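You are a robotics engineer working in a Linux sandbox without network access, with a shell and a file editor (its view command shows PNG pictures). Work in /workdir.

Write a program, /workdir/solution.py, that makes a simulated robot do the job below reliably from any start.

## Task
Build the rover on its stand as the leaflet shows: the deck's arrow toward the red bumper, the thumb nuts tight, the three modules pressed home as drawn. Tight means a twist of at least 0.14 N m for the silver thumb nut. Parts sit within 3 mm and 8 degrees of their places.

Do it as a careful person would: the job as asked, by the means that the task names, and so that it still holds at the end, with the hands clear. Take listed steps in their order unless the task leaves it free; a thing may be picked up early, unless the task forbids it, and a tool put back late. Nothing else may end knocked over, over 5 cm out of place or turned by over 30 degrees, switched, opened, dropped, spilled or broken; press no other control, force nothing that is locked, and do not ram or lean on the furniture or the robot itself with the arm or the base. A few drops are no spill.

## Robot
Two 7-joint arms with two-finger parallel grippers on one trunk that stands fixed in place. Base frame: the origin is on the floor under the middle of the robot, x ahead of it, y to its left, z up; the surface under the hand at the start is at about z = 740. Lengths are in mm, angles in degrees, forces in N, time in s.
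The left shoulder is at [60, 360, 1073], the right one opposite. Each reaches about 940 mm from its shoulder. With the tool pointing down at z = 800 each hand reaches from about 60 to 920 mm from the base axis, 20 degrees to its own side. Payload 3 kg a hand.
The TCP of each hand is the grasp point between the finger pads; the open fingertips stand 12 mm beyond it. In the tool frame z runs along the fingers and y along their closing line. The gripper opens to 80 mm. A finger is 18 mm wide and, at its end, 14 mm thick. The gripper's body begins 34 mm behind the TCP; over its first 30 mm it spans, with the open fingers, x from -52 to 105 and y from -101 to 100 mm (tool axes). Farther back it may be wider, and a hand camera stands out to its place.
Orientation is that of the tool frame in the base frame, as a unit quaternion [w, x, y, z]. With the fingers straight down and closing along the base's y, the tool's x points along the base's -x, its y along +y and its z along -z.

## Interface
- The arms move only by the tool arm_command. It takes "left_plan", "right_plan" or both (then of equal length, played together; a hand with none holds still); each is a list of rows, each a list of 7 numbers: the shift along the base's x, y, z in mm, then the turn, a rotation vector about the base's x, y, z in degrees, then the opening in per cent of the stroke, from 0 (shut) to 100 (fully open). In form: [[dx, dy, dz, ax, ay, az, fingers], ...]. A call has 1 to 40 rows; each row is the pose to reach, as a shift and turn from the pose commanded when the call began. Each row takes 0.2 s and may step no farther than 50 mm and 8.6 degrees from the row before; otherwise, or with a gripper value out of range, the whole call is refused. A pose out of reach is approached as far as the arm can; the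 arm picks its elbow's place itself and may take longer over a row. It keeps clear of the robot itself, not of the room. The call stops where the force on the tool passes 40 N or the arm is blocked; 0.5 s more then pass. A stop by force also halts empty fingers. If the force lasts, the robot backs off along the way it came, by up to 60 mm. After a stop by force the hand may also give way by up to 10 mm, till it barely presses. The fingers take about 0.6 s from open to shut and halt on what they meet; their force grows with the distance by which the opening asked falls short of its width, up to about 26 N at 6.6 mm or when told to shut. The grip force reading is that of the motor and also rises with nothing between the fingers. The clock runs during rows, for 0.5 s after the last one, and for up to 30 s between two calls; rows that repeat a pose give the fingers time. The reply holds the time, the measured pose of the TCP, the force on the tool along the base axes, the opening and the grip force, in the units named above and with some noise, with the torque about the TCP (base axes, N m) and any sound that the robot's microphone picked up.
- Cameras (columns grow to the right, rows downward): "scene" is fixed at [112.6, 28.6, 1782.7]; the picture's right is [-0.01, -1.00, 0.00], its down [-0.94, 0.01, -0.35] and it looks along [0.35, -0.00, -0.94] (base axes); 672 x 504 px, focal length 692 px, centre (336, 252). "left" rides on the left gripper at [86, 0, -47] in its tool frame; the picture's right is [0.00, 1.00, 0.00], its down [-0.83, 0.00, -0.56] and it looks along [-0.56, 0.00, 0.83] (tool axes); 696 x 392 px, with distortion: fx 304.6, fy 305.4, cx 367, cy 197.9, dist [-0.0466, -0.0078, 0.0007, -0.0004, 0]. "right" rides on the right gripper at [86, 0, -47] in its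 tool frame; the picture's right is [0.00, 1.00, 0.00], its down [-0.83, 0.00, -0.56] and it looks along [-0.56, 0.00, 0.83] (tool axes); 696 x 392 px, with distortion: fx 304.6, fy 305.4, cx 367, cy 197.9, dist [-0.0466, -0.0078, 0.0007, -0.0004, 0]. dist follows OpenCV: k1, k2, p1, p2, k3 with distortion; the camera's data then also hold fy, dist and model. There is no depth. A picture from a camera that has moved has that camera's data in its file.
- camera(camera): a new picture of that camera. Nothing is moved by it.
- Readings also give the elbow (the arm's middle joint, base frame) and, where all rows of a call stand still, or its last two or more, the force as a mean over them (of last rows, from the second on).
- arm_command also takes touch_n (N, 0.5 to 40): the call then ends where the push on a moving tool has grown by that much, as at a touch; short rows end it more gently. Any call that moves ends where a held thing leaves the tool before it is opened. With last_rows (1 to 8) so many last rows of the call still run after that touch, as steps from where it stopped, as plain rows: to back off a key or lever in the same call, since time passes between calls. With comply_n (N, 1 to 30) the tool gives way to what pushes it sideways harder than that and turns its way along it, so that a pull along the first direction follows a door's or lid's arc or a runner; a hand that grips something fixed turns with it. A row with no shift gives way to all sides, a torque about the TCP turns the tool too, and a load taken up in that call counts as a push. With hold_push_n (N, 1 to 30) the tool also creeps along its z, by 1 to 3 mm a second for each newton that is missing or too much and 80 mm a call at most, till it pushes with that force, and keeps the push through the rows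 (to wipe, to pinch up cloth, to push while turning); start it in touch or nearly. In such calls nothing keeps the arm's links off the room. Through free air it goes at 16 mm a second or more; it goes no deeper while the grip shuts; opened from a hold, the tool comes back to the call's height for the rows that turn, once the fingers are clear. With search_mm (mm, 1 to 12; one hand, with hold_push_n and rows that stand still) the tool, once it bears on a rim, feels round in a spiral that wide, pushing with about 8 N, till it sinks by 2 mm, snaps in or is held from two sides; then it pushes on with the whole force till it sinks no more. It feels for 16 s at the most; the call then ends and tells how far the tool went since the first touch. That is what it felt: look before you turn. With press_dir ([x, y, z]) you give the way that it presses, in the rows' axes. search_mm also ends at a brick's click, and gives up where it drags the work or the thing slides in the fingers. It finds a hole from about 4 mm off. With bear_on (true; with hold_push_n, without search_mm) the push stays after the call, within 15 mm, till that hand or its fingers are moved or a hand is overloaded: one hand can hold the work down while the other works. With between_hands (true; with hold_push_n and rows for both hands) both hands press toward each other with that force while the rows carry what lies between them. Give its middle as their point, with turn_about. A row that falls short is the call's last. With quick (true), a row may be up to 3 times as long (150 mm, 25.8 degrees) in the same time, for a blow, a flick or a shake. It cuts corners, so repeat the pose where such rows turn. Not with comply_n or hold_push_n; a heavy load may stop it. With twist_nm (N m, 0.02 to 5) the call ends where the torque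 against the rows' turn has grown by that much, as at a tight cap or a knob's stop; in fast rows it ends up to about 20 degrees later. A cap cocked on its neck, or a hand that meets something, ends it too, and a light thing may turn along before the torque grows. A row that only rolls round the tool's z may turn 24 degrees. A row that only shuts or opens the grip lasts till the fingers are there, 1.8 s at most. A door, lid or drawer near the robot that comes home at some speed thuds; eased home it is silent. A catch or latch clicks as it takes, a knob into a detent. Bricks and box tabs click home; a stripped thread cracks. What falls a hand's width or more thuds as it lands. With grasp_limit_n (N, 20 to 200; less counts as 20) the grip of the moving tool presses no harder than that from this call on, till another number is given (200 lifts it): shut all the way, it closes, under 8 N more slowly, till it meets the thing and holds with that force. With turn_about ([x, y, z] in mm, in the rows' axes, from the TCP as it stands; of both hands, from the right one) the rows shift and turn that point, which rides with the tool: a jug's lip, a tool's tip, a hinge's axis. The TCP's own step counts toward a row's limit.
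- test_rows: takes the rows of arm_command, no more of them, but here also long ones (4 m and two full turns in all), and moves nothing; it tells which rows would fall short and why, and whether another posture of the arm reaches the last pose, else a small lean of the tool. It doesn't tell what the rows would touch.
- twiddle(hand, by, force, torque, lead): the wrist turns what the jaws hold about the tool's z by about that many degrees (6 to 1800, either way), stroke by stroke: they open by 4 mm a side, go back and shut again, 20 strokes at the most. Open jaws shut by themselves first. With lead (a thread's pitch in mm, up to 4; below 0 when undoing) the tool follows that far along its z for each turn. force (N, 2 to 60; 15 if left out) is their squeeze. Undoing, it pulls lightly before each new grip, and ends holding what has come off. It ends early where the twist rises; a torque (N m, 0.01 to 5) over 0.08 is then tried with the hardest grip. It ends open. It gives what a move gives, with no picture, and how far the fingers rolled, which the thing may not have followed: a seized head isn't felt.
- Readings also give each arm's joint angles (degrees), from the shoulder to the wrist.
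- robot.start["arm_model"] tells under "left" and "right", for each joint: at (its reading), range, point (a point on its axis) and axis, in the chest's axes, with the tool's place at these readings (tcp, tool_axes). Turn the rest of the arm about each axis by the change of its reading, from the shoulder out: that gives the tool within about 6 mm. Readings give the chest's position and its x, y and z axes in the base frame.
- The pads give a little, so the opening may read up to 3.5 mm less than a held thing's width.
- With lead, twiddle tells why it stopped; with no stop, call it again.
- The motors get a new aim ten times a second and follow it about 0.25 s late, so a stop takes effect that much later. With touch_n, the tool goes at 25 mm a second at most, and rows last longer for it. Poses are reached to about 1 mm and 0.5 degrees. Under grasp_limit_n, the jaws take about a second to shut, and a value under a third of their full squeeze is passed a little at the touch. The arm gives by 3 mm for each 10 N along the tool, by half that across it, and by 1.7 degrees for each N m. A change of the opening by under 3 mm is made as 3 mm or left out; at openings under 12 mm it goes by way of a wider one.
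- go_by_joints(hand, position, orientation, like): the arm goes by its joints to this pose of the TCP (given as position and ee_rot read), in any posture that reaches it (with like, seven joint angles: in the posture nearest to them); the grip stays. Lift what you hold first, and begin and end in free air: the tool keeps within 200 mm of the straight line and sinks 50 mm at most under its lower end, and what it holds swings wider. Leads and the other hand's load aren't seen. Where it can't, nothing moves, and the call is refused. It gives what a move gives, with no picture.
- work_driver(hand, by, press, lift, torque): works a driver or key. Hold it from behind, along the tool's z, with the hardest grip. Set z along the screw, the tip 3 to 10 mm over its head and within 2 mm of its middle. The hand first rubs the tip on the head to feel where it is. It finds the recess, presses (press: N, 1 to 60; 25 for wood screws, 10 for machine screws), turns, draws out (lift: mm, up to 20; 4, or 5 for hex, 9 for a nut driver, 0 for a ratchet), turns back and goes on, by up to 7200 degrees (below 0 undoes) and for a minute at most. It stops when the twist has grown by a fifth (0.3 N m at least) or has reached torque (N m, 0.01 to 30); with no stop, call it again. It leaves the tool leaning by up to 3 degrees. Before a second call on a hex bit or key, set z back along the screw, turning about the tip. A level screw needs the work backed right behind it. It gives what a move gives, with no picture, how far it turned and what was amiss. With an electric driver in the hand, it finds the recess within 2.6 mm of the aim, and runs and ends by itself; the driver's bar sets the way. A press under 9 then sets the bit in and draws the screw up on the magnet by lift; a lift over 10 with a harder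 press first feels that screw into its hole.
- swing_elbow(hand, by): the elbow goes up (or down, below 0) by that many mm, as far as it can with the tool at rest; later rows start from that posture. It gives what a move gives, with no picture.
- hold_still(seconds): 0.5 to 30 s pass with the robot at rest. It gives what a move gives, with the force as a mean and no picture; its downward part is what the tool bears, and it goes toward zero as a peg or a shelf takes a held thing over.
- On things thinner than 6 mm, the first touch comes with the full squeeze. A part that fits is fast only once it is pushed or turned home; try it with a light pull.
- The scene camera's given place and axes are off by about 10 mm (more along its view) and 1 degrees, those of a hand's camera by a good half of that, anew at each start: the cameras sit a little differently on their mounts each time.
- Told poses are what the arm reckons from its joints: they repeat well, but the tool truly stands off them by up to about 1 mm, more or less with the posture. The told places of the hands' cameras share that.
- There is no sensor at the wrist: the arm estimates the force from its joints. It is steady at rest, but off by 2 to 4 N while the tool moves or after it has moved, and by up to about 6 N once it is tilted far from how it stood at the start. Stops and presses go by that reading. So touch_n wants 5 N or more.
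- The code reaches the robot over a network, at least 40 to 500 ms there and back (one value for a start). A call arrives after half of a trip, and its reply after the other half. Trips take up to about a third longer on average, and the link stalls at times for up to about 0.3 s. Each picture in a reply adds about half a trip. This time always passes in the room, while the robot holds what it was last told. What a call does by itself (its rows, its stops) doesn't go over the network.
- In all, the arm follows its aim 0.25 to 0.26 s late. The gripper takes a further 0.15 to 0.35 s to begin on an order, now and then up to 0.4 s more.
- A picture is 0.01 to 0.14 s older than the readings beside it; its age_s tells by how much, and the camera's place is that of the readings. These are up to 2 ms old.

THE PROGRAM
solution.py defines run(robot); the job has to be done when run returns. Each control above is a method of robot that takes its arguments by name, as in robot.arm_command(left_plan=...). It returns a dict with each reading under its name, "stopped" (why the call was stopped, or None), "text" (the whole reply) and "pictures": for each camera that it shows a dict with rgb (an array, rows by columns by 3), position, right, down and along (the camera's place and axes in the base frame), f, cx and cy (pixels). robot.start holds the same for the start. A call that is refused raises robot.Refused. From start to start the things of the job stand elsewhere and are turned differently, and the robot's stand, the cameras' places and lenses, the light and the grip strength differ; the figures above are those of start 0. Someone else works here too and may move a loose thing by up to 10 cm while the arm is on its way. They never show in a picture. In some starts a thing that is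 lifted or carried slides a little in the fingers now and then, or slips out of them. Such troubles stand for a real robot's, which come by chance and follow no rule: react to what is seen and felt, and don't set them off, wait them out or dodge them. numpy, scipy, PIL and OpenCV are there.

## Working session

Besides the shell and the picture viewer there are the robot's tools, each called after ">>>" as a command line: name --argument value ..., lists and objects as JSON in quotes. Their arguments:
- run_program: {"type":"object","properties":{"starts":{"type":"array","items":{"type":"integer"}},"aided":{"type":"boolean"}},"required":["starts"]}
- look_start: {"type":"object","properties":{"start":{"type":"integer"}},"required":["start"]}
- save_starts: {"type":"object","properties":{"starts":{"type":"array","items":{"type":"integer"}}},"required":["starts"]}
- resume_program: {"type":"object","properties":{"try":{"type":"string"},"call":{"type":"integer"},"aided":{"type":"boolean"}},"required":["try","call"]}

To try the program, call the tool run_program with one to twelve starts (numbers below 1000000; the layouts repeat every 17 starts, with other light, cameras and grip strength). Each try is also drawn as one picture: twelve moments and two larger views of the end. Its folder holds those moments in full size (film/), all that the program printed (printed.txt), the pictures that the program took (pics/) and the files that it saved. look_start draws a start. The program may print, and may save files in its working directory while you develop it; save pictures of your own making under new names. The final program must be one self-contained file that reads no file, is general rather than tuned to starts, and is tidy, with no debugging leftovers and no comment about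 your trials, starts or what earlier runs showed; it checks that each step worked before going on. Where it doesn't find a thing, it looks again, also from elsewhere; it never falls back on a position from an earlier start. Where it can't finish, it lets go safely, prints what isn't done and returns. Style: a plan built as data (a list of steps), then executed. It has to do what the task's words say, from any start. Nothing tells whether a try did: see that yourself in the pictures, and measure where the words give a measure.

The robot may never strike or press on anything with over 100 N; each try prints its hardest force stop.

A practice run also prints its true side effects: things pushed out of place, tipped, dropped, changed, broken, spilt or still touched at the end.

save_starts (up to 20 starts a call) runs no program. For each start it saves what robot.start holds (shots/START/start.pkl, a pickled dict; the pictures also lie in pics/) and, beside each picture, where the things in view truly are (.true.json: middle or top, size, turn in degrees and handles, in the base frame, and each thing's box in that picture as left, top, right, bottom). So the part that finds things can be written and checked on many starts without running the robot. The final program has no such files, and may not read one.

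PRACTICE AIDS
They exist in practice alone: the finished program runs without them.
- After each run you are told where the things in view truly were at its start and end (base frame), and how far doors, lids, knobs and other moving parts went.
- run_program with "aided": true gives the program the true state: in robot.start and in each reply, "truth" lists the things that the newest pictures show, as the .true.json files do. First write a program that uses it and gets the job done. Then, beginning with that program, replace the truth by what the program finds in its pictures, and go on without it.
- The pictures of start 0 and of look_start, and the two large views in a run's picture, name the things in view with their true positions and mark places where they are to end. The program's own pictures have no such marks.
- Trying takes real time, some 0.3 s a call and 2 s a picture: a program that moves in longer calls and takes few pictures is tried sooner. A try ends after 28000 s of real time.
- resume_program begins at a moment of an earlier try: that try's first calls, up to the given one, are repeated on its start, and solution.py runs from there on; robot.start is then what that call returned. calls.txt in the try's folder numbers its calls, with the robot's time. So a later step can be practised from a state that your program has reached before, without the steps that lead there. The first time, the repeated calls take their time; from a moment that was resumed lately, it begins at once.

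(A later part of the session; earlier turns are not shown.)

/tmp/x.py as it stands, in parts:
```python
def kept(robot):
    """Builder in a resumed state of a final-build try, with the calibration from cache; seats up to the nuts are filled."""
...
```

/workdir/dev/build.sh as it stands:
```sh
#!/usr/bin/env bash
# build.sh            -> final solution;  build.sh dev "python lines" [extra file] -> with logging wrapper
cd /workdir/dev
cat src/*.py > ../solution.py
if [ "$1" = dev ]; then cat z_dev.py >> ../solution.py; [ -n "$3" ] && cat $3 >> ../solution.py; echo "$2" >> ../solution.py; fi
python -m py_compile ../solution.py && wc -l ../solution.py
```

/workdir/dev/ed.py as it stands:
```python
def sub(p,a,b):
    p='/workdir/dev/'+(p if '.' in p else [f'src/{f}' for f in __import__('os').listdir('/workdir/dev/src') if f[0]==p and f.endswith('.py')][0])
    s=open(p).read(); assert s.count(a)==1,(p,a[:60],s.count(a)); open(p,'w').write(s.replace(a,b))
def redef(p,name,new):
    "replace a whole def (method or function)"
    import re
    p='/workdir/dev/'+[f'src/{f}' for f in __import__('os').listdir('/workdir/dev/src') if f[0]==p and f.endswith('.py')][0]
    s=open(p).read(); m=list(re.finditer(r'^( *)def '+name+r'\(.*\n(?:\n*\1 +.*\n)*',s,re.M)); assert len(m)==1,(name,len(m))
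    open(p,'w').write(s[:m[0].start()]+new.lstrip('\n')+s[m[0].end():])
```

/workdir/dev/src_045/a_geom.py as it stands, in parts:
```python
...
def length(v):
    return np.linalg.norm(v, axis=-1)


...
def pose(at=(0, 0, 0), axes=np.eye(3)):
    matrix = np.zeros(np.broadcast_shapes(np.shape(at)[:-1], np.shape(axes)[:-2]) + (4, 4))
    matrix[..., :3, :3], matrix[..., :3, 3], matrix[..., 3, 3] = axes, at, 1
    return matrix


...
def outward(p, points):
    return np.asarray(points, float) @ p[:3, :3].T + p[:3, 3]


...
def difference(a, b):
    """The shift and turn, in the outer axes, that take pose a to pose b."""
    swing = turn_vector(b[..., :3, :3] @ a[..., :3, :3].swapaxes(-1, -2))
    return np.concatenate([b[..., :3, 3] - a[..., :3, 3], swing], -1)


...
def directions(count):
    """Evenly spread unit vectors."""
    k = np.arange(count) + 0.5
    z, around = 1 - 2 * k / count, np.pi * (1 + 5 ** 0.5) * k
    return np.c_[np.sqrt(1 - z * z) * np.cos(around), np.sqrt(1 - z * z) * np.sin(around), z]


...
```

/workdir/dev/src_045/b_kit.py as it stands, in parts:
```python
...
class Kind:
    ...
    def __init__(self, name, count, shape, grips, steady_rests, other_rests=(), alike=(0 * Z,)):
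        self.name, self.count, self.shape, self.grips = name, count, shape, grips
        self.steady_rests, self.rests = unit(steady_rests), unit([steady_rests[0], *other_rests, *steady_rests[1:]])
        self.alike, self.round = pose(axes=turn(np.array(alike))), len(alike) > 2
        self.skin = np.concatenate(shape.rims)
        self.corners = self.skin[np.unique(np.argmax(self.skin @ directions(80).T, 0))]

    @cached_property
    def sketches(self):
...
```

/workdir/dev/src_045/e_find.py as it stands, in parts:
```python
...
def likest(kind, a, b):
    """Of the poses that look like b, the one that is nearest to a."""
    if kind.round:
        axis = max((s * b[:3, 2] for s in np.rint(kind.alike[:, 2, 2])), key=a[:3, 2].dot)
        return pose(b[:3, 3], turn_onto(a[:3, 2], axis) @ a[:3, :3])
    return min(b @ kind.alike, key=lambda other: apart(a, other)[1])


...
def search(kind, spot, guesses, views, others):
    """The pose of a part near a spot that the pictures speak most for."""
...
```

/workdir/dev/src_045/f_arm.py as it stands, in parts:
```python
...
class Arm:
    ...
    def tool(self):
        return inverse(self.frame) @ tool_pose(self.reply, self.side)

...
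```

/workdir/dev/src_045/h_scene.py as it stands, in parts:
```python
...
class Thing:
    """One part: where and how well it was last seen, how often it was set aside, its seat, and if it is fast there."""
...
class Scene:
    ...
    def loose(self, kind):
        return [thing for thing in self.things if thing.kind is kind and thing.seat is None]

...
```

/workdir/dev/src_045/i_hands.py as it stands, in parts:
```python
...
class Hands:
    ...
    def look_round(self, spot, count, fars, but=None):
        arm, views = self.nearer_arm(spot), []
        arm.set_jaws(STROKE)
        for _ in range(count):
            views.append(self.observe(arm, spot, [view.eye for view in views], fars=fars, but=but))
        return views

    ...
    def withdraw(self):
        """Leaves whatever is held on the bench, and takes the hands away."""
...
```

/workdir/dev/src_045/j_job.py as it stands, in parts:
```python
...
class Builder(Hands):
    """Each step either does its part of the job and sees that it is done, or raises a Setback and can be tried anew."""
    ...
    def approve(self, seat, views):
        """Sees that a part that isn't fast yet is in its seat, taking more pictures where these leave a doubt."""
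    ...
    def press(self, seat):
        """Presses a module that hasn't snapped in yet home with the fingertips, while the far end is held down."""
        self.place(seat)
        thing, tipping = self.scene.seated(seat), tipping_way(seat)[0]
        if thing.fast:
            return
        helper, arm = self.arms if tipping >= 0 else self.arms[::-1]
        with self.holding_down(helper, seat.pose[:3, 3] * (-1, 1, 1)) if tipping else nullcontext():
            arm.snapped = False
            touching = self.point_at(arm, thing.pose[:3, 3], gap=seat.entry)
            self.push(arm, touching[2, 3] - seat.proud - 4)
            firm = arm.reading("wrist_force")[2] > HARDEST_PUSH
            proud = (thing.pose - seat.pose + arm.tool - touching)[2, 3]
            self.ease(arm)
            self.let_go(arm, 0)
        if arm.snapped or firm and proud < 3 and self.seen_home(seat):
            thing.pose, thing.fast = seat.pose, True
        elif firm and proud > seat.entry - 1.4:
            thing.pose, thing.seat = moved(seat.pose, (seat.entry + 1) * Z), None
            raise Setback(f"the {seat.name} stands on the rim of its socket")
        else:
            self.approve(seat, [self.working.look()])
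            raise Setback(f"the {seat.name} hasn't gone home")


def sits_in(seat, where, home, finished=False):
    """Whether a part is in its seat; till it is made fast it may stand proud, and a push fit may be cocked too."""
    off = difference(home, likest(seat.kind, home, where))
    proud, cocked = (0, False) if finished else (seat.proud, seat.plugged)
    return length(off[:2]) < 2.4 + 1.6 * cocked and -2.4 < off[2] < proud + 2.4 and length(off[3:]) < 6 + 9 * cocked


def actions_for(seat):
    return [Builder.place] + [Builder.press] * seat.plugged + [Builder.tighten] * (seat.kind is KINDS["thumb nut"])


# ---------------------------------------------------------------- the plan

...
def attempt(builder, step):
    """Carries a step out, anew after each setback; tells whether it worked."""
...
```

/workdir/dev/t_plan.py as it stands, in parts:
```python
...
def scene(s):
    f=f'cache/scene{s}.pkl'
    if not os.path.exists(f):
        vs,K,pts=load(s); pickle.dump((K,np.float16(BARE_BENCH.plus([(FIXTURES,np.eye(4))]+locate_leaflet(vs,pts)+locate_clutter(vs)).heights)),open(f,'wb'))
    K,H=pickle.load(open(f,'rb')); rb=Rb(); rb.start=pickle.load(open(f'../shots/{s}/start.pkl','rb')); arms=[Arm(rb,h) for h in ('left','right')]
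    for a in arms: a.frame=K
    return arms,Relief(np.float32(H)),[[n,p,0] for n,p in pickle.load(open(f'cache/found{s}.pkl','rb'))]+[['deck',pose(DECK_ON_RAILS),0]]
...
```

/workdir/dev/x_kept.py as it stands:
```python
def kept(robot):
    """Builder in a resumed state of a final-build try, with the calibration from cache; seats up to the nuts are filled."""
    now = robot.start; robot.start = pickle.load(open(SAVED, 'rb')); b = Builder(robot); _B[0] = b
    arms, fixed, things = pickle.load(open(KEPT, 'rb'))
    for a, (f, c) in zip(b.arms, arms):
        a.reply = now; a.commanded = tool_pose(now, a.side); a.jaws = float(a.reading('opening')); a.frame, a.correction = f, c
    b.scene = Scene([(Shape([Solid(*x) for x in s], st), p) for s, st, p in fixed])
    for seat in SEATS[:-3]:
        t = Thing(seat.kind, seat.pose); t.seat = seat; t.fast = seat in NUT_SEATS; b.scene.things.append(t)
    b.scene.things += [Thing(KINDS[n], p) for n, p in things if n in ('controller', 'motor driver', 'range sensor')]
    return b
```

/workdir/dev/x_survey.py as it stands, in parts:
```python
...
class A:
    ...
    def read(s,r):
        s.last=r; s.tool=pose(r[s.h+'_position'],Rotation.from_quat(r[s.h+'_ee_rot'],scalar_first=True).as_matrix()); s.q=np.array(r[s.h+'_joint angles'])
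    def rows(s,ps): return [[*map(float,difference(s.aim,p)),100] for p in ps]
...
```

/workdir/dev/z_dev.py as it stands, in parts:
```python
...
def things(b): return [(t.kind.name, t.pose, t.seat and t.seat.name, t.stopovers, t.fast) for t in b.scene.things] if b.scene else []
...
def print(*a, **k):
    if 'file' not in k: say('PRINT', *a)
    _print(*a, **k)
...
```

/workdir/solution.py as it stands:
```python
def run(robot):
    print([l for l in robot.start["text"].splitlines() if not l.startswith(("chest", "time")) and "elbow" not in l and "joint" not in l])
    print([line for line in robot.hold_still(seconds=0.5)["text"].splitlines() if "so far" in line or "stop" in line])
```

>>> resume_program --try "045_start1028" --call 661

```text
start 1028: the program ran to its end; ended at 1059 s after 1 calls; force stops 0; side effects: none; picture: runs/059_start1028/film.png
truly, at the start (base frame, mm): wheel drive middle [357.0, 211.0, 768.0], turned -12.0 degrees; wheel drive middle [367.0, 274.0, 768.0], turned -90.0 degrees; wheel drive middle [475.0, 160.0, 773.0], turned 115.0 degrees; wheel drive middle [587.0, 215.0, 768.0], turned 174.0 degrees; rover battery middle [334.0, 58.0, 757.0], turned -33.0 degrees; deck spacer middle [335.0, -268.0, 760.0], turned -162.0 degrees; deck spacer middle [585.0, -154.0, 760.0], turned -8.0 degrees; deck spacer middle [448.0, -319.0, 760.0], turned -92.0 degrees; deck spacer middle [443.0, -185.0, 760.0], turned 148.0 degrees; rover deck middle [528.0, -273.0, 781.0], turned -90.0 degrees; silver thumb nut middle [351.0, -150.0, 754.0], turned -3.0 degrees; silver thumb nut middle [375.0, -13.0, 754.0], turned 26.0 degrees; silver thumb nut middle [321.0, -321.0, 754.0], turned 53.0 degrees; silver thumb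 nut middle [322.0, -213.0, 754.0], turned -122.0 degrees; motor driver middle [377.0, -311.0, 757.0], turned -172.0 degrees; rover controller middle [602.0, -94.0, 752.0], turned 107.0 degrees
truly, at the end (base frame, mm): wheel drive middle [474.0, 67.0, 793.0], turned -90.0 degrees; wheel drive middle [541.0, -102.0, 793.0], turned 90.0 degrees; wheel drive middle [473.0, -101.0, 793.0], turned -91.0 degrees; wheel drive middle [542.0, 66.0, 793.0], turned 90.0 degrees; rover battery middle [508.0, -18.0, 793.0], turned -91.0 degrees; deck spacer middle [544.0, 22.0, 794.0], turned 134.0 degrees; deck spacer middle [543.0, -58.0, 794.0], turned -165.0 degrees; rover deck middle [508.0, -17.0, 827.0], turned -90.0 degrees; silver thumb nut middle [351.0, -150.0, 754.0], turned -3.0 degrees; silver thumb nut middle [544.0, 22.0, 815.0], turned 27.0 degrees; silver thumb nut middle [321.0, -321.0, 754.0], turned 53.0 degrees; silver thumb nut middle [322.0, -213.0, 754.0], turned -122.0 degrees; motor driver middle [377.0, -311.0, 757.0], turned -172.0 degrees; rover controller middle [603.0, -94.0, 752.0], turned 108.0 degrees; range sensor middle [497.0, -420.0, 751.0], turned -101.0 degrees; rover chassis middle [508.0, -22.0, 794.0], turned -90.0 degrees
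['left_position: [399.9, 399.9, 1199.9]', 'left_ee_rot: [0.001, 0.001, 1.0, -0.002]', 'left_wrist_force: [-1.3, -0.4, -0.9]', 'left_mean force: [-1.25, -0.49, -1.13]', 'left_wrist_torque: [0.23, 0.09, -0.05]', 'left_opening: 49.5', 'left_finger_force: 0.0', 'right_position: [544.0, 23.3, 865.6]', 'right_ee_rot: [0.0, 0.913, 0.408, -0.001]', 'right_wrist_force: [-1.0, 1.0, 0.5]', 'right_mean force: [-0.99, 1.04, 0.45]', 'right_wrist_torque: [-0.1, -0.01, 0.02]', 'right_opening: 27.4', 'right_finger_force: 0.2']
[]
```

```bash
cd /workdir; cat dev/src_045/*.py > solution.py; md5sum solution.py; cat > /tmp/st.py <<'E'
import glob,re
for f in sorted(glob.glob('/workdir/runs/0[12345]*/log.txt')):
    L=open(f).read().split('\n'); step=''
    for i,l in enumerate(L):
        if ' STEP ' in l: step=' '.join(l.split()[3:8])
        if 'NOTE' in l and 'stopped' in l and 'force' in l:
            m=re.search(r'stopped[^\']*',l)
            print(f.split('/')[-2][1:].replace('_start','/'), l.split()[0], step[:34],'|', L[i-1].split('. ')[1][:8] if '. ' in L[i-1] else '', re.search(r'op \S+ \S+',L[i-1]).group(0) if 'op ' in L[i-1] else '', '|', m.group(0)[:110])
E
python /tmp/st.py | grep -v "touch" | cut -c1-210
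```

```text
74b983462dee04fe75150668dc608266  solution.py
10/0 #587 place the range sensor sim | arm r 6  op 29.6 25.7 | stopped in row 5 (right hand): the force on the tool changed by as much as was asked; the commanded pose now l
13/1 #271 place the rear left spacer | arm l 14 op 12.0 37.0 | stopped in row 12 (left hand): the force on the tool passed its limit at 66 N (the readings are from after the
13/1 #278 place the rear left spacer | arm l 13 op 11.7 37.0 | stopped in row 13 (left hand): the force on the tool passed its limit at 41 N (the readings are from after the
13/3 #757 place the rear right thumb | arm r 1  op 30.4 0.2 | stopped in row 1 (right hand): the force on the tool passed its limit at 40 N (the readings are from after the
14/12 #234 make room round the chassis | arm r 6  op 10.8 41.3 | stopped in row 6 (right hand): the force on the tool changed by as much as was asked; the commanded pose now l
14/2 #341 place the rear right spacer | arm l 2  op 12.2 39.4 | stopped in row 1 (left hand): the force on the tool passed its limit at 40 N (the readings are from after the 
14/5 #100 make room round the chassis | arm r 6  op 19.7 31.1 | stopped in row 6 (right hand): the force on the tool changed by as much as was asked; the commanded pose now l
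14/6 #1103 place the range sensor sim | arm r 6  op 44.9 44.1 | stopped in row 6 (right hand): the force on the tool changed by as much as was asked; the commanded pose now l
15/14 #1257 place the range sensor sim | arm l 6  op 45.1 35.9 | stopped in row 6 (left hand): the force on the tool changed by as much as was asked; the commanded pose now li
18/13 #1442 place the rear left wheel | arm l 6  op 9.4 30.0 | stopped in row 3 (left hand): the force on the tool changed by as much as was asked; the commanded pose now li
18/13 #1612 place the rear left wheel | arm l 5  op 53.9 0.1 | stopped in row 4 (left hand): the force on the tool changed by as much as was asked; the commanded pose now li
18/13 #1863 place the rear left wheel | arm l 6  op 9.4 29.4 | stopped in row 5 (left hand): the force on the tool changed by as much as was asked; the commanded pose now li
22/2 #1020  | arm l 6  op 54.3 38.9 | stopped in row 6 (left hand): the force on the tool changed by as much as was asked; the commanded pose now li
24/105 #437 place the front right wheel | arm l 6  op 9.0 28.7 | stopped in row 6 (left hand): the force on the tool changed by as much as was asked; the commanded pose now li
24/107 #1146 place the range sensor sim | arm r 6  op 45.0 26.0 | stopped in row 6 (right hand): the force on the tool changed by as much as was asked; the commanded pose now l
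24/114 #122 make room round the chassis | arm r 6  op 11.2 25.5 | stopped in row 6 (right hand): the force on the tool changed by as much as was asked; the commanded pose now l
26/212 #193 place the front right wheel | arm l 6  op 19.4 30.9 | stopped in row 6 (left hand): the force on the tool changed by as much as was asked; the commanded pose now li
26/212 #1058 place the range sensor sim | arm r 6  op 45.0 30.7 | stopped in row 6 (right hand): the force on the tool changed by as much as was asked; the commanded pose now l
26/214 #817 place the front right thumb | arm r 6  op 20.4 29.0 | stopped in row 6 (right hand): the force on the tool changed by as much as was asked; the commanded pose now l
26/219 #101 make room round the chassis | arm l 6  op 20.1 32.3 | stopped in row 6 (left hand): the force on the tool changed by as much as was asked; the commanded pose now li
27/241 #1018 place the deck sim 1393 | arm r 9  op 0.0 32.5 | stopped in row 7 (right hand): the force on the tool changed by as much as was asked; the commanded pose now l
27/241 #1172 place the deck sim 1393 | arm r 9  op 0.0 31.5 | stopped in row 8 (right hand): the force on the tool changed by as much as was asked; the commanded pose now l
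27/241 #1334 place the deck sim 1393 | arm r 9  op 0.0 29.5 | stopped in row 7 (right hand): the force on the tool changed by as much as was asked; the commanded pose now l
27/241 #3056 place the controller sim 4406 | arm r 1  op 19.8 41.2 | stopped in row 1 (right hand): the force on the tool passed its limit at 42 N (the readings are from after the
27/245 #1384 place the motor driver sim | arm l 6  op 32.7 44.2 | stopped in row 6 (left hand): the force on the tool changed by as much as was asked; the commanded pose now li
27/245 #1618 place the motor driver sim | arm l 2  op 22.3 0.0 | stopped in row 1 (left hand): the force on the tool passed its limit at 40 N (the readings are from after the 
27/253 #1034 place the controller sim 1476 | arm r 6  op 53.8 28.0 | stopped in row 6 (right hand): the force on the tool changed by as much as was asked; the commanded pose now l
31/256 #660 place the front right spacer | arm r 2  op 11.4 40.2 | stopped in row 1 (right hand): the force on the tool passed its limit at 55 N (the readings are from after the
31/256 #1420 place the controller sim 2304 | arm l 2  op 0.0 30.1 | stopped in row 1 (left hand): the force on the tool passed its limit at 40 N (the readings are from after the 
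31/261 #1190 place the controller sim 1804 | arm r 9  op 0.0 19.4 | stopped in row 9 (right hand): the force on the tool changed by as much as was asked; the commanded pose now l
31/261 #1216 place the controller sim 1804 | arm r 9  op 0.0 19.6 | stopped in row 9 (right hand): the force on the tool changed by as much as was asked; the commanded pose now l
31/265 #274 place the front right wheel | arm l 6  op 9.9 30.8 | stopped in row 6 (left hand): the force on the tool changed by as much as was asked; the commanded pose now li
31/265 #1090 place the front right thumb | arm l 2  op 0.0 22.4 | stopped in row 2 (left hand): the force on the tool passed its limit at 51 N (the readings are from after the 
31/268 #1233 press the controller sim 1917 | arm r 1  op 0.0 33.4 | stopped in row 1 (left hand): the force on the tool passed its limit at 40 N (the readings are from after the 
31/269 #355 place the front right wheel | arm l 6  op 39.6 30.6 | stopped in row 6 (left hand): the force on the tool changed by as much as was asked; the commanded pose now li
43/859 #1037 place the range sensor sim | arm r 6  op 45.1 33.4 | stopped in row 6 (right hand): the force on the tool changed by as much as was asked; the commanded pose now l
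43/863 #95 make room round the chassis | arm l 6  op 20.2 42.4 | stopped in row 6 (left hand): the force on the tool passed its limit at 50 N (the readings are from after the 
43/863 #1040 place the controller sim 1490 | arm r 6  op 54.1 43.2 | stopped in row 5 (right hand): the force on the tool changed by as much as was asked; the commanded pose now l
44/863 #95 make room round the chassis | arm l 6  op 20.2 42.8 | stopped in row 4 (left hand): the force on the tool changed by as much as was asked; the commanded pose now li
```

```bash
cd /workdir; cat > /tmp/pr.py <<'E'
import glob,re
for f in sorted(glob.glob('/workdir/runs/0[12345]*/log.txt')):
    L=open(f).read().split('\n'); on=False
    for i,l in enumerate(L):
        if ' STEP ' in l: on=' press the' in l; step=' '.join(l.split()[5:7]); rows=[]
        if ' TAKE ' in l: rows=[]
        m=re.search(r'\. arm (\w) 1 \[\S+ \S+ (\S+)\] F \[\S+ \S+ (\S+)\]',l)
        if on and m: rows.append((float(m[2]),float(m[3])))
        if on and 'settle' in l: rows=[]
        if on and ' push snap' in l and rows:
            z=rows[-1][0]; print(f.split('/')[-2][1:].replace('_start','/'),step[:12],l.split()[3],l.split()[5],f'zend {z}',' '.join(f'{a-z:.1f}/{b:.0f}' for a,b in rows if b>3)[:150])
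E
python /tmp/pr.py | grep -v "^27/241"
```

```text
17/2 controller s True 0.7 zend 834.7 4.5/5 4.3/7 4.1/11 4.1/14 3.9/15 3.4/18 3.0/20 0.8/19 0.0/18
17/2 motor driver True 0.8 zend 842.2 4.4/3 4.4/7 4.3/11 4.0/13 3.8/16 3.3/17 0.9/14 0.0/16
17/2 range sensor True 1.2 zend 884.6 5.0/4 4.9/5 4.7/9 4.4/10 4.3/13 4.3/14 4.3/16 4.2/17 3.8/20 3.8/21 3.2/23 3.1/26 2.5/25 1.1/26 0.3/25 0.0/29
18/35 controller s True 6.8 zend 835.4 2.3/6 2.1/7 1.5/8 0.6/10 0.0/12
18/54 range sensor True 0.8 zend 883.5 4.3/3 4.2/4 4.2/8 4.1/9 3.8/10 3.7/12 3.7/14 3.7/17 3.6/19 3.4/19 3.1/21 0.0/18 0.0/22
24/112 range sensor True 6.1 zend 885.9 1.3/4 1.2/5 1.2/7 0.8/10 0.7/10 0.1/13 0.0/14
25/107 range sensor True 3.1 zend 884.1 3.2/5 3.1/6 3.1/10 2.9/12 2.8/14 2.7/14 1.9/16 0.7/15 0.0/16
25/107 range sensor False 4.8 zend 883.3 1.0/5 0.8/7 0.8/8 0.5/10 0.2/12 0.1/13 0.1/16 0.1/18 0.1/20 0.1/24 0.1/25 0.1/27 0.0/31 0.0/33
26/205 controller s True 2.9 zend 835.1 3.8/3 3.6/5 3.5/7 3.3/11 2.8/13 2.0/13 0.9/12 0.0/13
26/215 range sensor True 6.2 zend 884.9 1.1/3 1.1/4 1.0/9 0.9/10 0.8/12 0.7/14 0.4/15 0.1/16 0.0/19
31/255 motor driver True 2.6 zend 842.5 3.5/4 3.4/6 3.4/9 3.4/11 2.6/12 1.5/11 0.9/12 0.0/13
31/256 controller s False 6.2 zend 837.2 2.5/5 2.3/7 2.1/11 1.8/13 1.6/16 1.4/18 0.8/20 0.3/20 0.4/22 0.2/26 0.1/29 0.1/31 0.0/33
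31/258 motor driver True -1.2 zend 842.3 5.9/4 5.5/5 5.4/7 5.2/9 4.9/11 4.3/12 3.8/14 3.0/16 3.0/17 0.5/14 0.0/15
31/265 controller s True 4.9 zend 834.7 5.2/15 5.0/16 4.1/15 0.5/9 0.0/10
31/268 controller s False 0.3 zend 837.3 2.0/5 1.7/7 1.4/9 0.9/11 0.4/11
31/268 controller s True 2.8 zend 834.3 4.3/7 4.0/9 2.8/8 2.2/9 1.1/10 0.8/11 0.3/13 0.0/16
31/269 motor driver True 3.3 zend 842.6 2.9/5 2.8/7 2.8/9 2.7/14 2.7/16 2.5/19 0.4/15 0.0/18
43/851 controller s True 2.7 zend 834.5 3.4/4 3.2/5 3.0/7 2.8/10 1.8/10 1.1/12 0.5/13 0.0/14
43/865 controller s True 2.5 zend 834.5 4.0/4 3.7/6 2.5/8 1.8/11 1.1/11 0.3/12 0.0/13
```

```bash
cd /workdir; cat > /tmp/pr2.py <<'E'
import glob,re
for f in sorted(glob.glob('/workdir/runs/0[12345]*/log.txt')):
    L=open(f).read().split('\n')
    for i,l in enumerate(L):
        if ' STEP ' in l and ' press the' in l and i+1<len(L) and ' STEP ' not in L[i+1] and '27_start241' not in f:
            c=[x.split('confirm')[1].strip() for x in L[max(i-22,0):i] if '  confirm' in x][-3:]
            res=next((x.split()[3] for x in L[i:] if ' push snap' in x),None)
            print(f.split('/')[-2][1:].replace('_start','/'),res,' | '.join(re.sub(r'^[a-z ]+','',x) for x in c), c and c[0][:5])
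E
python /tmp/pr2.py; cat dev/ed.py
```

```text
14/12 None 0.87/0.37 -0.4 0.3 1.2 -0.0 -1.0 0.1 | 1.00/0.64 -1.3 -0.0 0.1 0.1 -0.6 0.2 | 1.04/0.66 -1.0 -0.1 -1.1 0.2 4.4 0.7 range
14/18 None 1.61/0.69 -0.7 -2.0 -0.7 -0.7 -0.3 0.5 | 1.57/0.65 -0.6 -1.8 -2.1 0.5 -0.5 0.6 | 1.57/0.59 -0.5 -1.3 -3.1 1.8 -1.0 0.7 contr
15/13 None 1.22/0.50 -0.6 0.2 4.5 -3.3 0.0 -0.3 | 1.26/0.53 -0.7 0.8 3.1 -1.9 -2.1 -0.3 | 1.23/0.55 -0.6 0.9 0.8 -2.0 -2.9 -0.3 contr
15/15 None 1.24/0.60 0.2 1.4 -1.2 2.1 -0.6 -0.0 | 0.97/0.57 0.3 -0.1 -1.6 0.6 0.2 0.5 | 0.81/0.37 0.5 0.3 -0.5 0.8 -0.4 0.2 contr
15/16 None 0.55/0.57 -1.6 -1.7 -1.3 3.7 -1.7 -0.2 | 0.68/0.57 -1.2 -1.2 -1.3 -0.1 -3.1 -1.3 | 0.63/0.53 -1.2 0.5 -1.9 1.3 -1.9 -1.4 contr
15/2 None 0.55/0.31 1.2 0.6 0.6 -2.7 0.2 1.2 | 0.59/0.45 1.0 -0.1 0.8 0.4 1.0 -0.4 | 0.73/0.64 1.3 -0.3 1.2 -0.6 2.9 0.0 contr
15/5 None 0.64/0.42 -0.6 0.1 0.4 -0.7 -0.6 -0.5 | 0.76/0.63 -0.6 0.2 -0.5 -0.6 0.4 -0.5 | 0.73/0.53 0.2 0.1 -1.5 -0.8 0.7 -0.3 range
17/2 True 0.57/0.50 0.5 -0.7 0.6 2.4 0.5 0.8 | 0.68/0.65 0.5 -0.7 1.5 1.3 -0.1 0.6 | 0.65/0.68 0.6 0.6 0.3 2.0 0.1 0.4 contr
17/2 True 1.23/0.66 -0.6 0.1 4.0 0.5 1.5 -0.1 | 1.22/0.65 -0.4 0.1 1.7 0.4 1.2 -0.1 | 1.22/0.65 -0.1 0.1 -0.5 0.5 1.1 -0.1 motor
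17/2 True 0.24/0.27 -0.5 0.1 0.7 0.4 -0.4 0.2 | 0.65/0.43 -0.1 -0.1 1.1 -0.7 -1.0 -1.3 | 0.86/0.75 -0.9 -0.0 0.4 0.2 0.1 -1.5 range
18/35 True 1.52/0.67 -0.6 -2.3 -1.9 1.9 -2.1 -0.3 | 1.53/0.64 -0.7 -2.0 -3.5 2.8 -2.3 -0.3 | 1.46/0.56 -0.7 -1.6 -4.8 4.0 -2.0 -0.3 contr
18/54 True 0.45/0.29 -0.5 0.4 0.5 -0.1 -0.8 -0.6 | 0.86/0.72 -0.7 0.4 0.9 0.3 -2.2 -1.2 | 0.97/0.69 -0.7 0.2 -0.5 0.2 1.5 0.3 range
22/2 None  []
24/112 True 1.00/0.51 0.4 0.1 1.0 0.9 1.7 -0.8 | 1.01/0.54 1.2 0.0 -0.3 1.0 2.9 -0.7 | 0.66/0.21 -0.4 -0.3 -0.7 0.6 -2.7 -0.2 range
25/107 True 1.16/0.48 -0.7 0.0 0.0 -0.4 -0.3 -0.5 | 1.24/0.73 -0.9 0.2 0.3 -0.1 8.2 -0.8 | 0.65/0.42 0.2 0.3 -0.9 -0.2 -3.9 0.0 range
25/107 False 0.79/0.67 -0.4 -0.4 0.4 0.1 2.8 0.2 | 0.78/0.66 -0.4 -0.4 -2.1 0.1 2.9 0.3 | 0.80/0.66 -0.4 -0.4 -4.4 -0.0 3.4 0.1 range
26/205 True 0.74/0.62 -0.1 0.4 0.0 -0.3 -0.7 0.5 | 0.79/0.67 -0.1 -0.5 -0.3 3.8 0.1 0.7 | 0.70/0.56 -0.1 0.5 0.4 1.0 -0.4 0.2 contr
26/215 True 0.72/0.67 0.7 0.2 0.7 0.4 3.9 0.1 | 0.79/0.65 0.9 0.2 -1.0 0.5 4.3 0.0 | 0.60/0.33 1.0 0.1 -1.4 0.9 0.7 -0.3 range
31/255 True 0.99/0.35 0.3 0.2 1.9 1.0 -2.7 -0.3 | 1.32/0.74 -1.0 0.2 0.1 0.8 -9.2 -0.3 | 1.33/0.74 -0.9 0.2 -2.3 0.9 -9.3 -0.3 motor
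31/256 False 0.77/0.58 -0.3 -0.6 -1.2 -0.7 -1.2 0.1 | 0.80/0.64 -0.2 0.2 0.0 -8.6 -0.1 0.6 | 0.78/0.45 -0.2 0.0 -0.4 -1.7 -0.1 0.7 contr
31/258 True 1.67/0.75 0.9 0.1 -0.8 -1.5 1.8 -0.5 motor
31/265 True 1.20/0.66 0.8 -0.7 -0.5 1.8 1.2 -1.1 | 1.24/0.66 0.7 -0.5 -1.5 1.8 2.5 -1.2 | 1.21/0.64 0.6 -0.4 -3.1 2.2 3.3 -1.1 contr
31/268 False  []
31/269 True 1.09/0.34 0.4 0.0 1.9 0.7 2.7 0.6 | 1.25/0.83 1.8 0.1 -0.3 0.4 7.3 -0.2 | 1.25/0.83 1.6 0.1 -2.6 0.5 7.4 -0.1 motor
31/269 None 0.32/0.70 1.3 -0.7 -0.9 2.6 -0.1 0.3 | 0.43/0.62 1.4 -0.7 -1.2 -1.5 0.8 0.5 | 0.39/0.52 1.4 -0.4 -0.8 0.5 1.8 0.5 range
43/851 True 0.78/0.64 -0.3 -0.3 0.1 -1.5 0.0 0.1 | 0.78/0.66 -0.2 -0.9 0.1 5.7 0.4 0.1 | 0.76/0.59 -0.3 0.6 -0.0 0.6 0.0 -0.1 contr
43/865 True 1.18/0.51 -1.3 -1.7 -0.1 2.7 0.0 0.2 | 1.27/0.56 -1.3 -1.5 -0.8 6.0 -0.5 -0.5 | 1.33/0.55 -1.2 -0.8 -1.7 6.9 -0.8 -0.8 contr
def sub(p,a,b):
    p='/workdir/dev/'+(p if '.' in p else [f'src/{f}' for f in __import__('os').listdir('/workdir/dev/src') if f[0]==p and f.endswith('.py')][0])
    s=open(p).read(); assert s.count(a)==1,(p,a[:60],s.count(a)); open(p,'w').write(s.replace(a,b))
def redef(p,name,new):
    "replace a whole def (method or function)"
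    import re
    p='/workdir/dev/'+[f'src/{f}' for f in __import__('os').listdir('/workdir/dev/src') if f[0]==p and f.endswith('.py')][0]
    s=open(p).read(); m=list(re.finditer(r'^( *)def '+name+r'\(.*\n(?:\n*\1 +.*\n)*',s,re.M)); assert len(m)==1,(name,len(m))
    open(p,'w').write(s[:m[0].start()]+new.lstrip('\n')+s[m[0].end():])
```

```bash
cd /workdir/dev; python - <<'E'
from ed import *
sub('b','''        self.corners = self.skin[np.unique(np.argmax(self.skin @ directions(80).T, 0))]
''','''        self.corners = self.skin[np.unique(np.argmax(self.skin @ directions(80).T, 0))]
        self.foot = self.skin[self.skin[:, 2] < self.skin[:, 2].min() + 0.1]
''')
redef('j','sits_in','''
def sits_in(seat, where, home, finished=False):
    """Whether a part is in its seat.

    Till it is made fast it may stand proud, and a push fit may be cocked too, but not with one end up on the rim.
    """
    off = difference(home, likest(seat.kind, home, where))
    proud, cocked = (0, False) if finished else (seat.proud, seat.plugged)
    if cocked and np.ptp(outward(where, seat.kind.foot)[:, 2]) > 0.65 * seat.entry:
        return False
    return length(off[:2]) < 2.4 + 1.6 * cocked and -2.4 < off[2] < proud + 2.4 and length(off[3:]) < 6 + 9 * cocked
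''')
sub('j','''        if thing.fast:
            return
        helper, arm =''','''        if thing.fast:
            return
        self.approve(seat, self.look_round(thing.spot, 3, NEAR, thing))
        helper, arm =''')
E
cat > x_1034.py <<'E'
def _run(robot):
    b = kept(robot); seat = MODULE_SEATS[0]
    arm = min(b.arms, key=lambda a: a.tool[2, 3]); b.working = arm
    thing = b.scene.loose(seat.kind)[0]
    thing.pose, thing.seat = seat.pose, seat
    b.scene.things = [t for t in b.scene.things if t.seat or t.kind.name == 'motor driver']
    b.scene.things.append(Thing(KINDS['range sensor'], pose((-280, -92.5, 38))))
    attempt(b, Step('press the controller', Builder.press, [seat], 4))
    b.withdraw()
E
cat x_kept.py x_1034.py > /tmp/x.py; bash build.sh dev 'SAVED="/workdir/shots/1034/start.pkl"; KEPT="/workdir/dev/cache/k1034.pkl"' /tmp/x.py; python -c "
from lib import *
for k in ('controller','motor driver','range sensor'): print(np.ptp(KINDS[k].foot,0))"
```

```text
2640 ../solution.py
[ 5.5 40.4  0. ]
[ 5.5 25.   0. ]
[ 5.5 14.6  0. ]
```

>>> resume_program --try "045_start1034" --call 1112

```text
start 1034: the program ran to its end; ended at 1750 s after 70 calls; force stops 0; side effects: none; picture: runs/060_start1034/film.png
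truly, at the start (base frame, mm): wheel drive middle [402.0, 200.0, 772.0], turned -10.0 degrees; wheel drive middle [287.0, 41.0, 768.0], turned 133.0 degrees; wheel drive middle [531.0, 225.0, 765.0], turned 75.0 degrees; wheel drive middle [421.0, 350.0, 768.0], turned 101.0 degrees; rover battery middle [280.0, 217.0, 757.0], turned -178.0 degrees; deck spacer middle [324.0, -105.0, 760.0], turned -57.0 degrees; deck spacer middle [582.0, -236.0, 752.0], turned -5.0 degrees; deck spacer middle [563.0, -47.0, 752.0], turned -53.0 degrees; deck spacer middle [463.0, -391.0, 752.0], turned -116.0 degrees; rover deck middle [478.0, -223.0, 781.0], turned -90.0 degrees; silver thumb nut middle [292.0, -165.0, 754.0], turned 108.0 degrees; silver thumb nut middle [539.0, 24.0, 754.0], turned 75.0 degrees; silver thumb nut middle [399.0, 8.0, 754.0], turned -174.0 degrees; silver thumb nut middle [278.0, -277.0, 754.0], turned 126.0 degrees; motor driver middle [351.0, -161.0, 757.0], turned 74.0 degrees; rover controller middle [364.0, -253.0, 758.0], turned -90.0 degrees
truly, at the end (base frame, mm): wheel drive middle [423.0, 116.0, 793.0], turned -89.0 degrees; wheel drive middle [491.0, 117.0, 793.0], turned 91.0 degrees; wheel drive middle [493.0, -51.0, 793.0], turned 90.0 degrees; wheel drive middle [425.0, -52.0, 793.0], turned -90.0 degrees; deck spacer middle [422.0, 73.0, 794.0], turned 28.0 degrees; deck spacer middle [494.0, 73.0, 794.0], turned 26.0 degrees; rover deck middle [458.0, 32.0, 827.0], turned -90.0 degrees; silver thumb nut middle [422.0, 72.0, 815.0], turned -28.0 degrees; silver thumb nut middle [494.0, -7.0, 815.0], turned -67.0 degrees; silver thumb nut middle [494.0, 73.0, 815.0], turned -134.0 degrees; silver thumb nut middle [422.0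, -8.0, 815.0], turned 11.0 degrees; motor driver middle [351.0, -161.0, 757.0], turned 74.0 degrees; rover controller middle [458.0, -48.0, 817.0], turned -90.0 degrees; range sensor middle [365.0, 313.0, 779.0], turned -14.0 degrees
press the controller: the controller doesn't sit in its place
```

```bash
cd /workdir/dev; grep -v "  fit " ../runs/060_start1034/log.txt | grep -E "TAKE|PRINT|push|snap|confirm|refind|held|seat|END|op 2[01]" | sed 's/ M \[[^]]*\]//; s/ q\[.*//' | cut -c1-150 | head -60
```

```text
#10  seat 0.3 -0.0 0.2 0.0 0.0 -0.1
#10   confirm controller 1.18/0.59 -0.1 1.6 3.1 8.8 0.7 -0.5
#10   confirm controller 1.03/0.67 -0.2 1.4 0.9 10.6 0.4 -0.3
#10   confirm controller 1.21/0.66 -0.1 1.4 -1.4 10.6 -1.2 -0.2
#19  seat 0.6 -0.1 0.3 0.0 -0.0 -0.1
#19   confirm controller 1.12/0.50 -0.1 1.7 2.4 7.1 1.5 -1.5
#19   confirm controller 1.01/0.61 -0.5 1.2 0.7 10.5 1.1 -0.2
#19   confirm controller 1.18/0.61 -0.4 1.2 -1.4 10.4 -1.0 -0.1
#19   confirm controller 1.12/0.49 0.3 1.6 2.8 7.2 0.8 -0.7
#25   confirm controller 1.06/0.46 0.2 1.7 2.6 5.5 -3.4 -0.8
#25   confirm controller 0.92/0.36 0.0 -0.5 -0.7 0.0 0.0 0.6
#25  refind 0.1 1.2 4.2 10.8 -1.7 -0.4
#25 PRINT press the controller: the controller doesn't sit in its place
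#35 TAKE controller (80.1,1.2,84.6 t11) right c0.1 w21 op35/35 4/8 -> (80.0,0.0,80.4 t0)
#42   confirm controller 0.84/0.68 0.0 -0.0 -0.8 0.2 -0.1 -0.1
#42   confirm controller 0.91/0.41 0.5 -1.1 -0.3 0.0 0.0 1.9
#42  refind 0.0 -0.0 -0.8 0.2 -0.1 -0.1
#45   . arm r 2 [459.4, -47.0, 830.3] F [0.6, -0.1, 0.4] op 20.2 30.9
#46   . arm r 4 [459.5, -47.2, 838.5] F [1.3, -0.2, -0.8] op 20.2 31.0
#47   . arm r 2 [459.7, -47.2, 853.7] F [-0.3, 0.9, -1.6] op 20.2 31.0
#48   . arm r 2 [459.5, -47.1, 870.0] F [1.7, -0.1, -1.0] op 20.2 31.6
#49   . go_ r 0 [459.0, -47.6, 870.7] F [0.5, 0.5, -0.8] op 20.2 31.2
#50   . arm r 3 [459.3, -47.1, 845.9] F [0.1, -0.2, 1.8] op 20.2 31.1
#52  held -0.0 0.4 -0.0 0.1 0.0 0.2
#52  seat 0.3 0.2 0.2 0.0 -0.0 -0.1
#53   . arm r 3 [459.2, -46.9, 835.9] F [0.1, -0.2, 1.0] op 20.2 31.0
#54   . arm r 1 [459.2, -47.0, 835.9] F [0.1, -0.2, 0.6] op 20.2 31.0
#55   . arm r 1 [459.2, -47.6, 834.7] F [-0.2, -1.7, 2.2] op 20.2 31.1
#56   . arm r 1 [459.0, -47.5, 834.0] F [0.4, -0.1, 2.4] op 20.2 30.5
#57   . arm r 1 [459.2, -47.5, 832.6] F [-0.1, 0.0, 2.1] op 20.2 31.1
#58   . arm r 1 [459.3, -47.6, 832.2] F [-0.4, -0.4, 4.6] op 20.2 31.1
#59   . arm r 1 [459.2, -47.6, 831.7] F [-1.4, -0.6, 7.1] op 20.2 30.8
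#60   . arm r 1 [459.1, -47.6, 831.6] F [0.5, 2.4, 6.9] op 20.2 30.9
#61   . arm r 1 [459.0, -47.6, 831.1] F [0.8, 2.3, 8.8] op 20.2 30.9
#62   . arm r 1 [459.1, -47.6, 830.2] F [0.2, 1.2, 10.8] op 20.2 31.0
#63   . arm r 1 [459.2, -47.6, 828.5] F [-0.3, 1.9, 9.2] op 20.2 31.0
#64   . arm r 1 [459.1, -47.6, 828.0] F [1.1, 2.1, 9.0] op 20.2 31.2
#64   NOTE ['heard: snap']
#65   . arm r 1 [458.9, -47.7, 826.8] F [0.9, 1.7, 10.3] op 20.2 31.2
#65  push snap True above -0.0 F [ 0.9  1.7 10.3]
#66   . arm r 3 [459.0, -47.6, 826.9] F [-0.1, 2.0, -0.1] op 20.2 30.8
#70 END sim 1750 real 2094 cpu 8 mem 275
```

```bash
cd /workdir/dev; bash build.sh; python lint.py; rm -rf src_061; cp -r src src_061; diff <(cat src_045/*.py) ../solution.py; md5sum ../solution.py
```

```text
2526 ../solution.py

347a348
>         self.foot = self.skin[self.skin[:, 2] < self.skin[:, 2].min() + 0.1]
2430a2432
>         self.approve(seat, self.look_round(thing.spot, 3, NEAR, thing))
2451c2453,2456
<     """Whether a part is in its seat; till it is made fast it may stand proud, and a push fit may be cocked too."""
---
>     """Whether a part is in its seat.
> 
>     Till it is made fast it may stand proud, and a push fit may be cocked too, but not with one end up on the rim.
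>     """
2453a2459,2460
>     if cocked and np.ptp(outward(where, seat.kind.foot)[:, 2]) > 0.65 * seat.entry:
>         return False
c03497e55aeffa2c1ca4360cc3c74d13  ../solution.py
```

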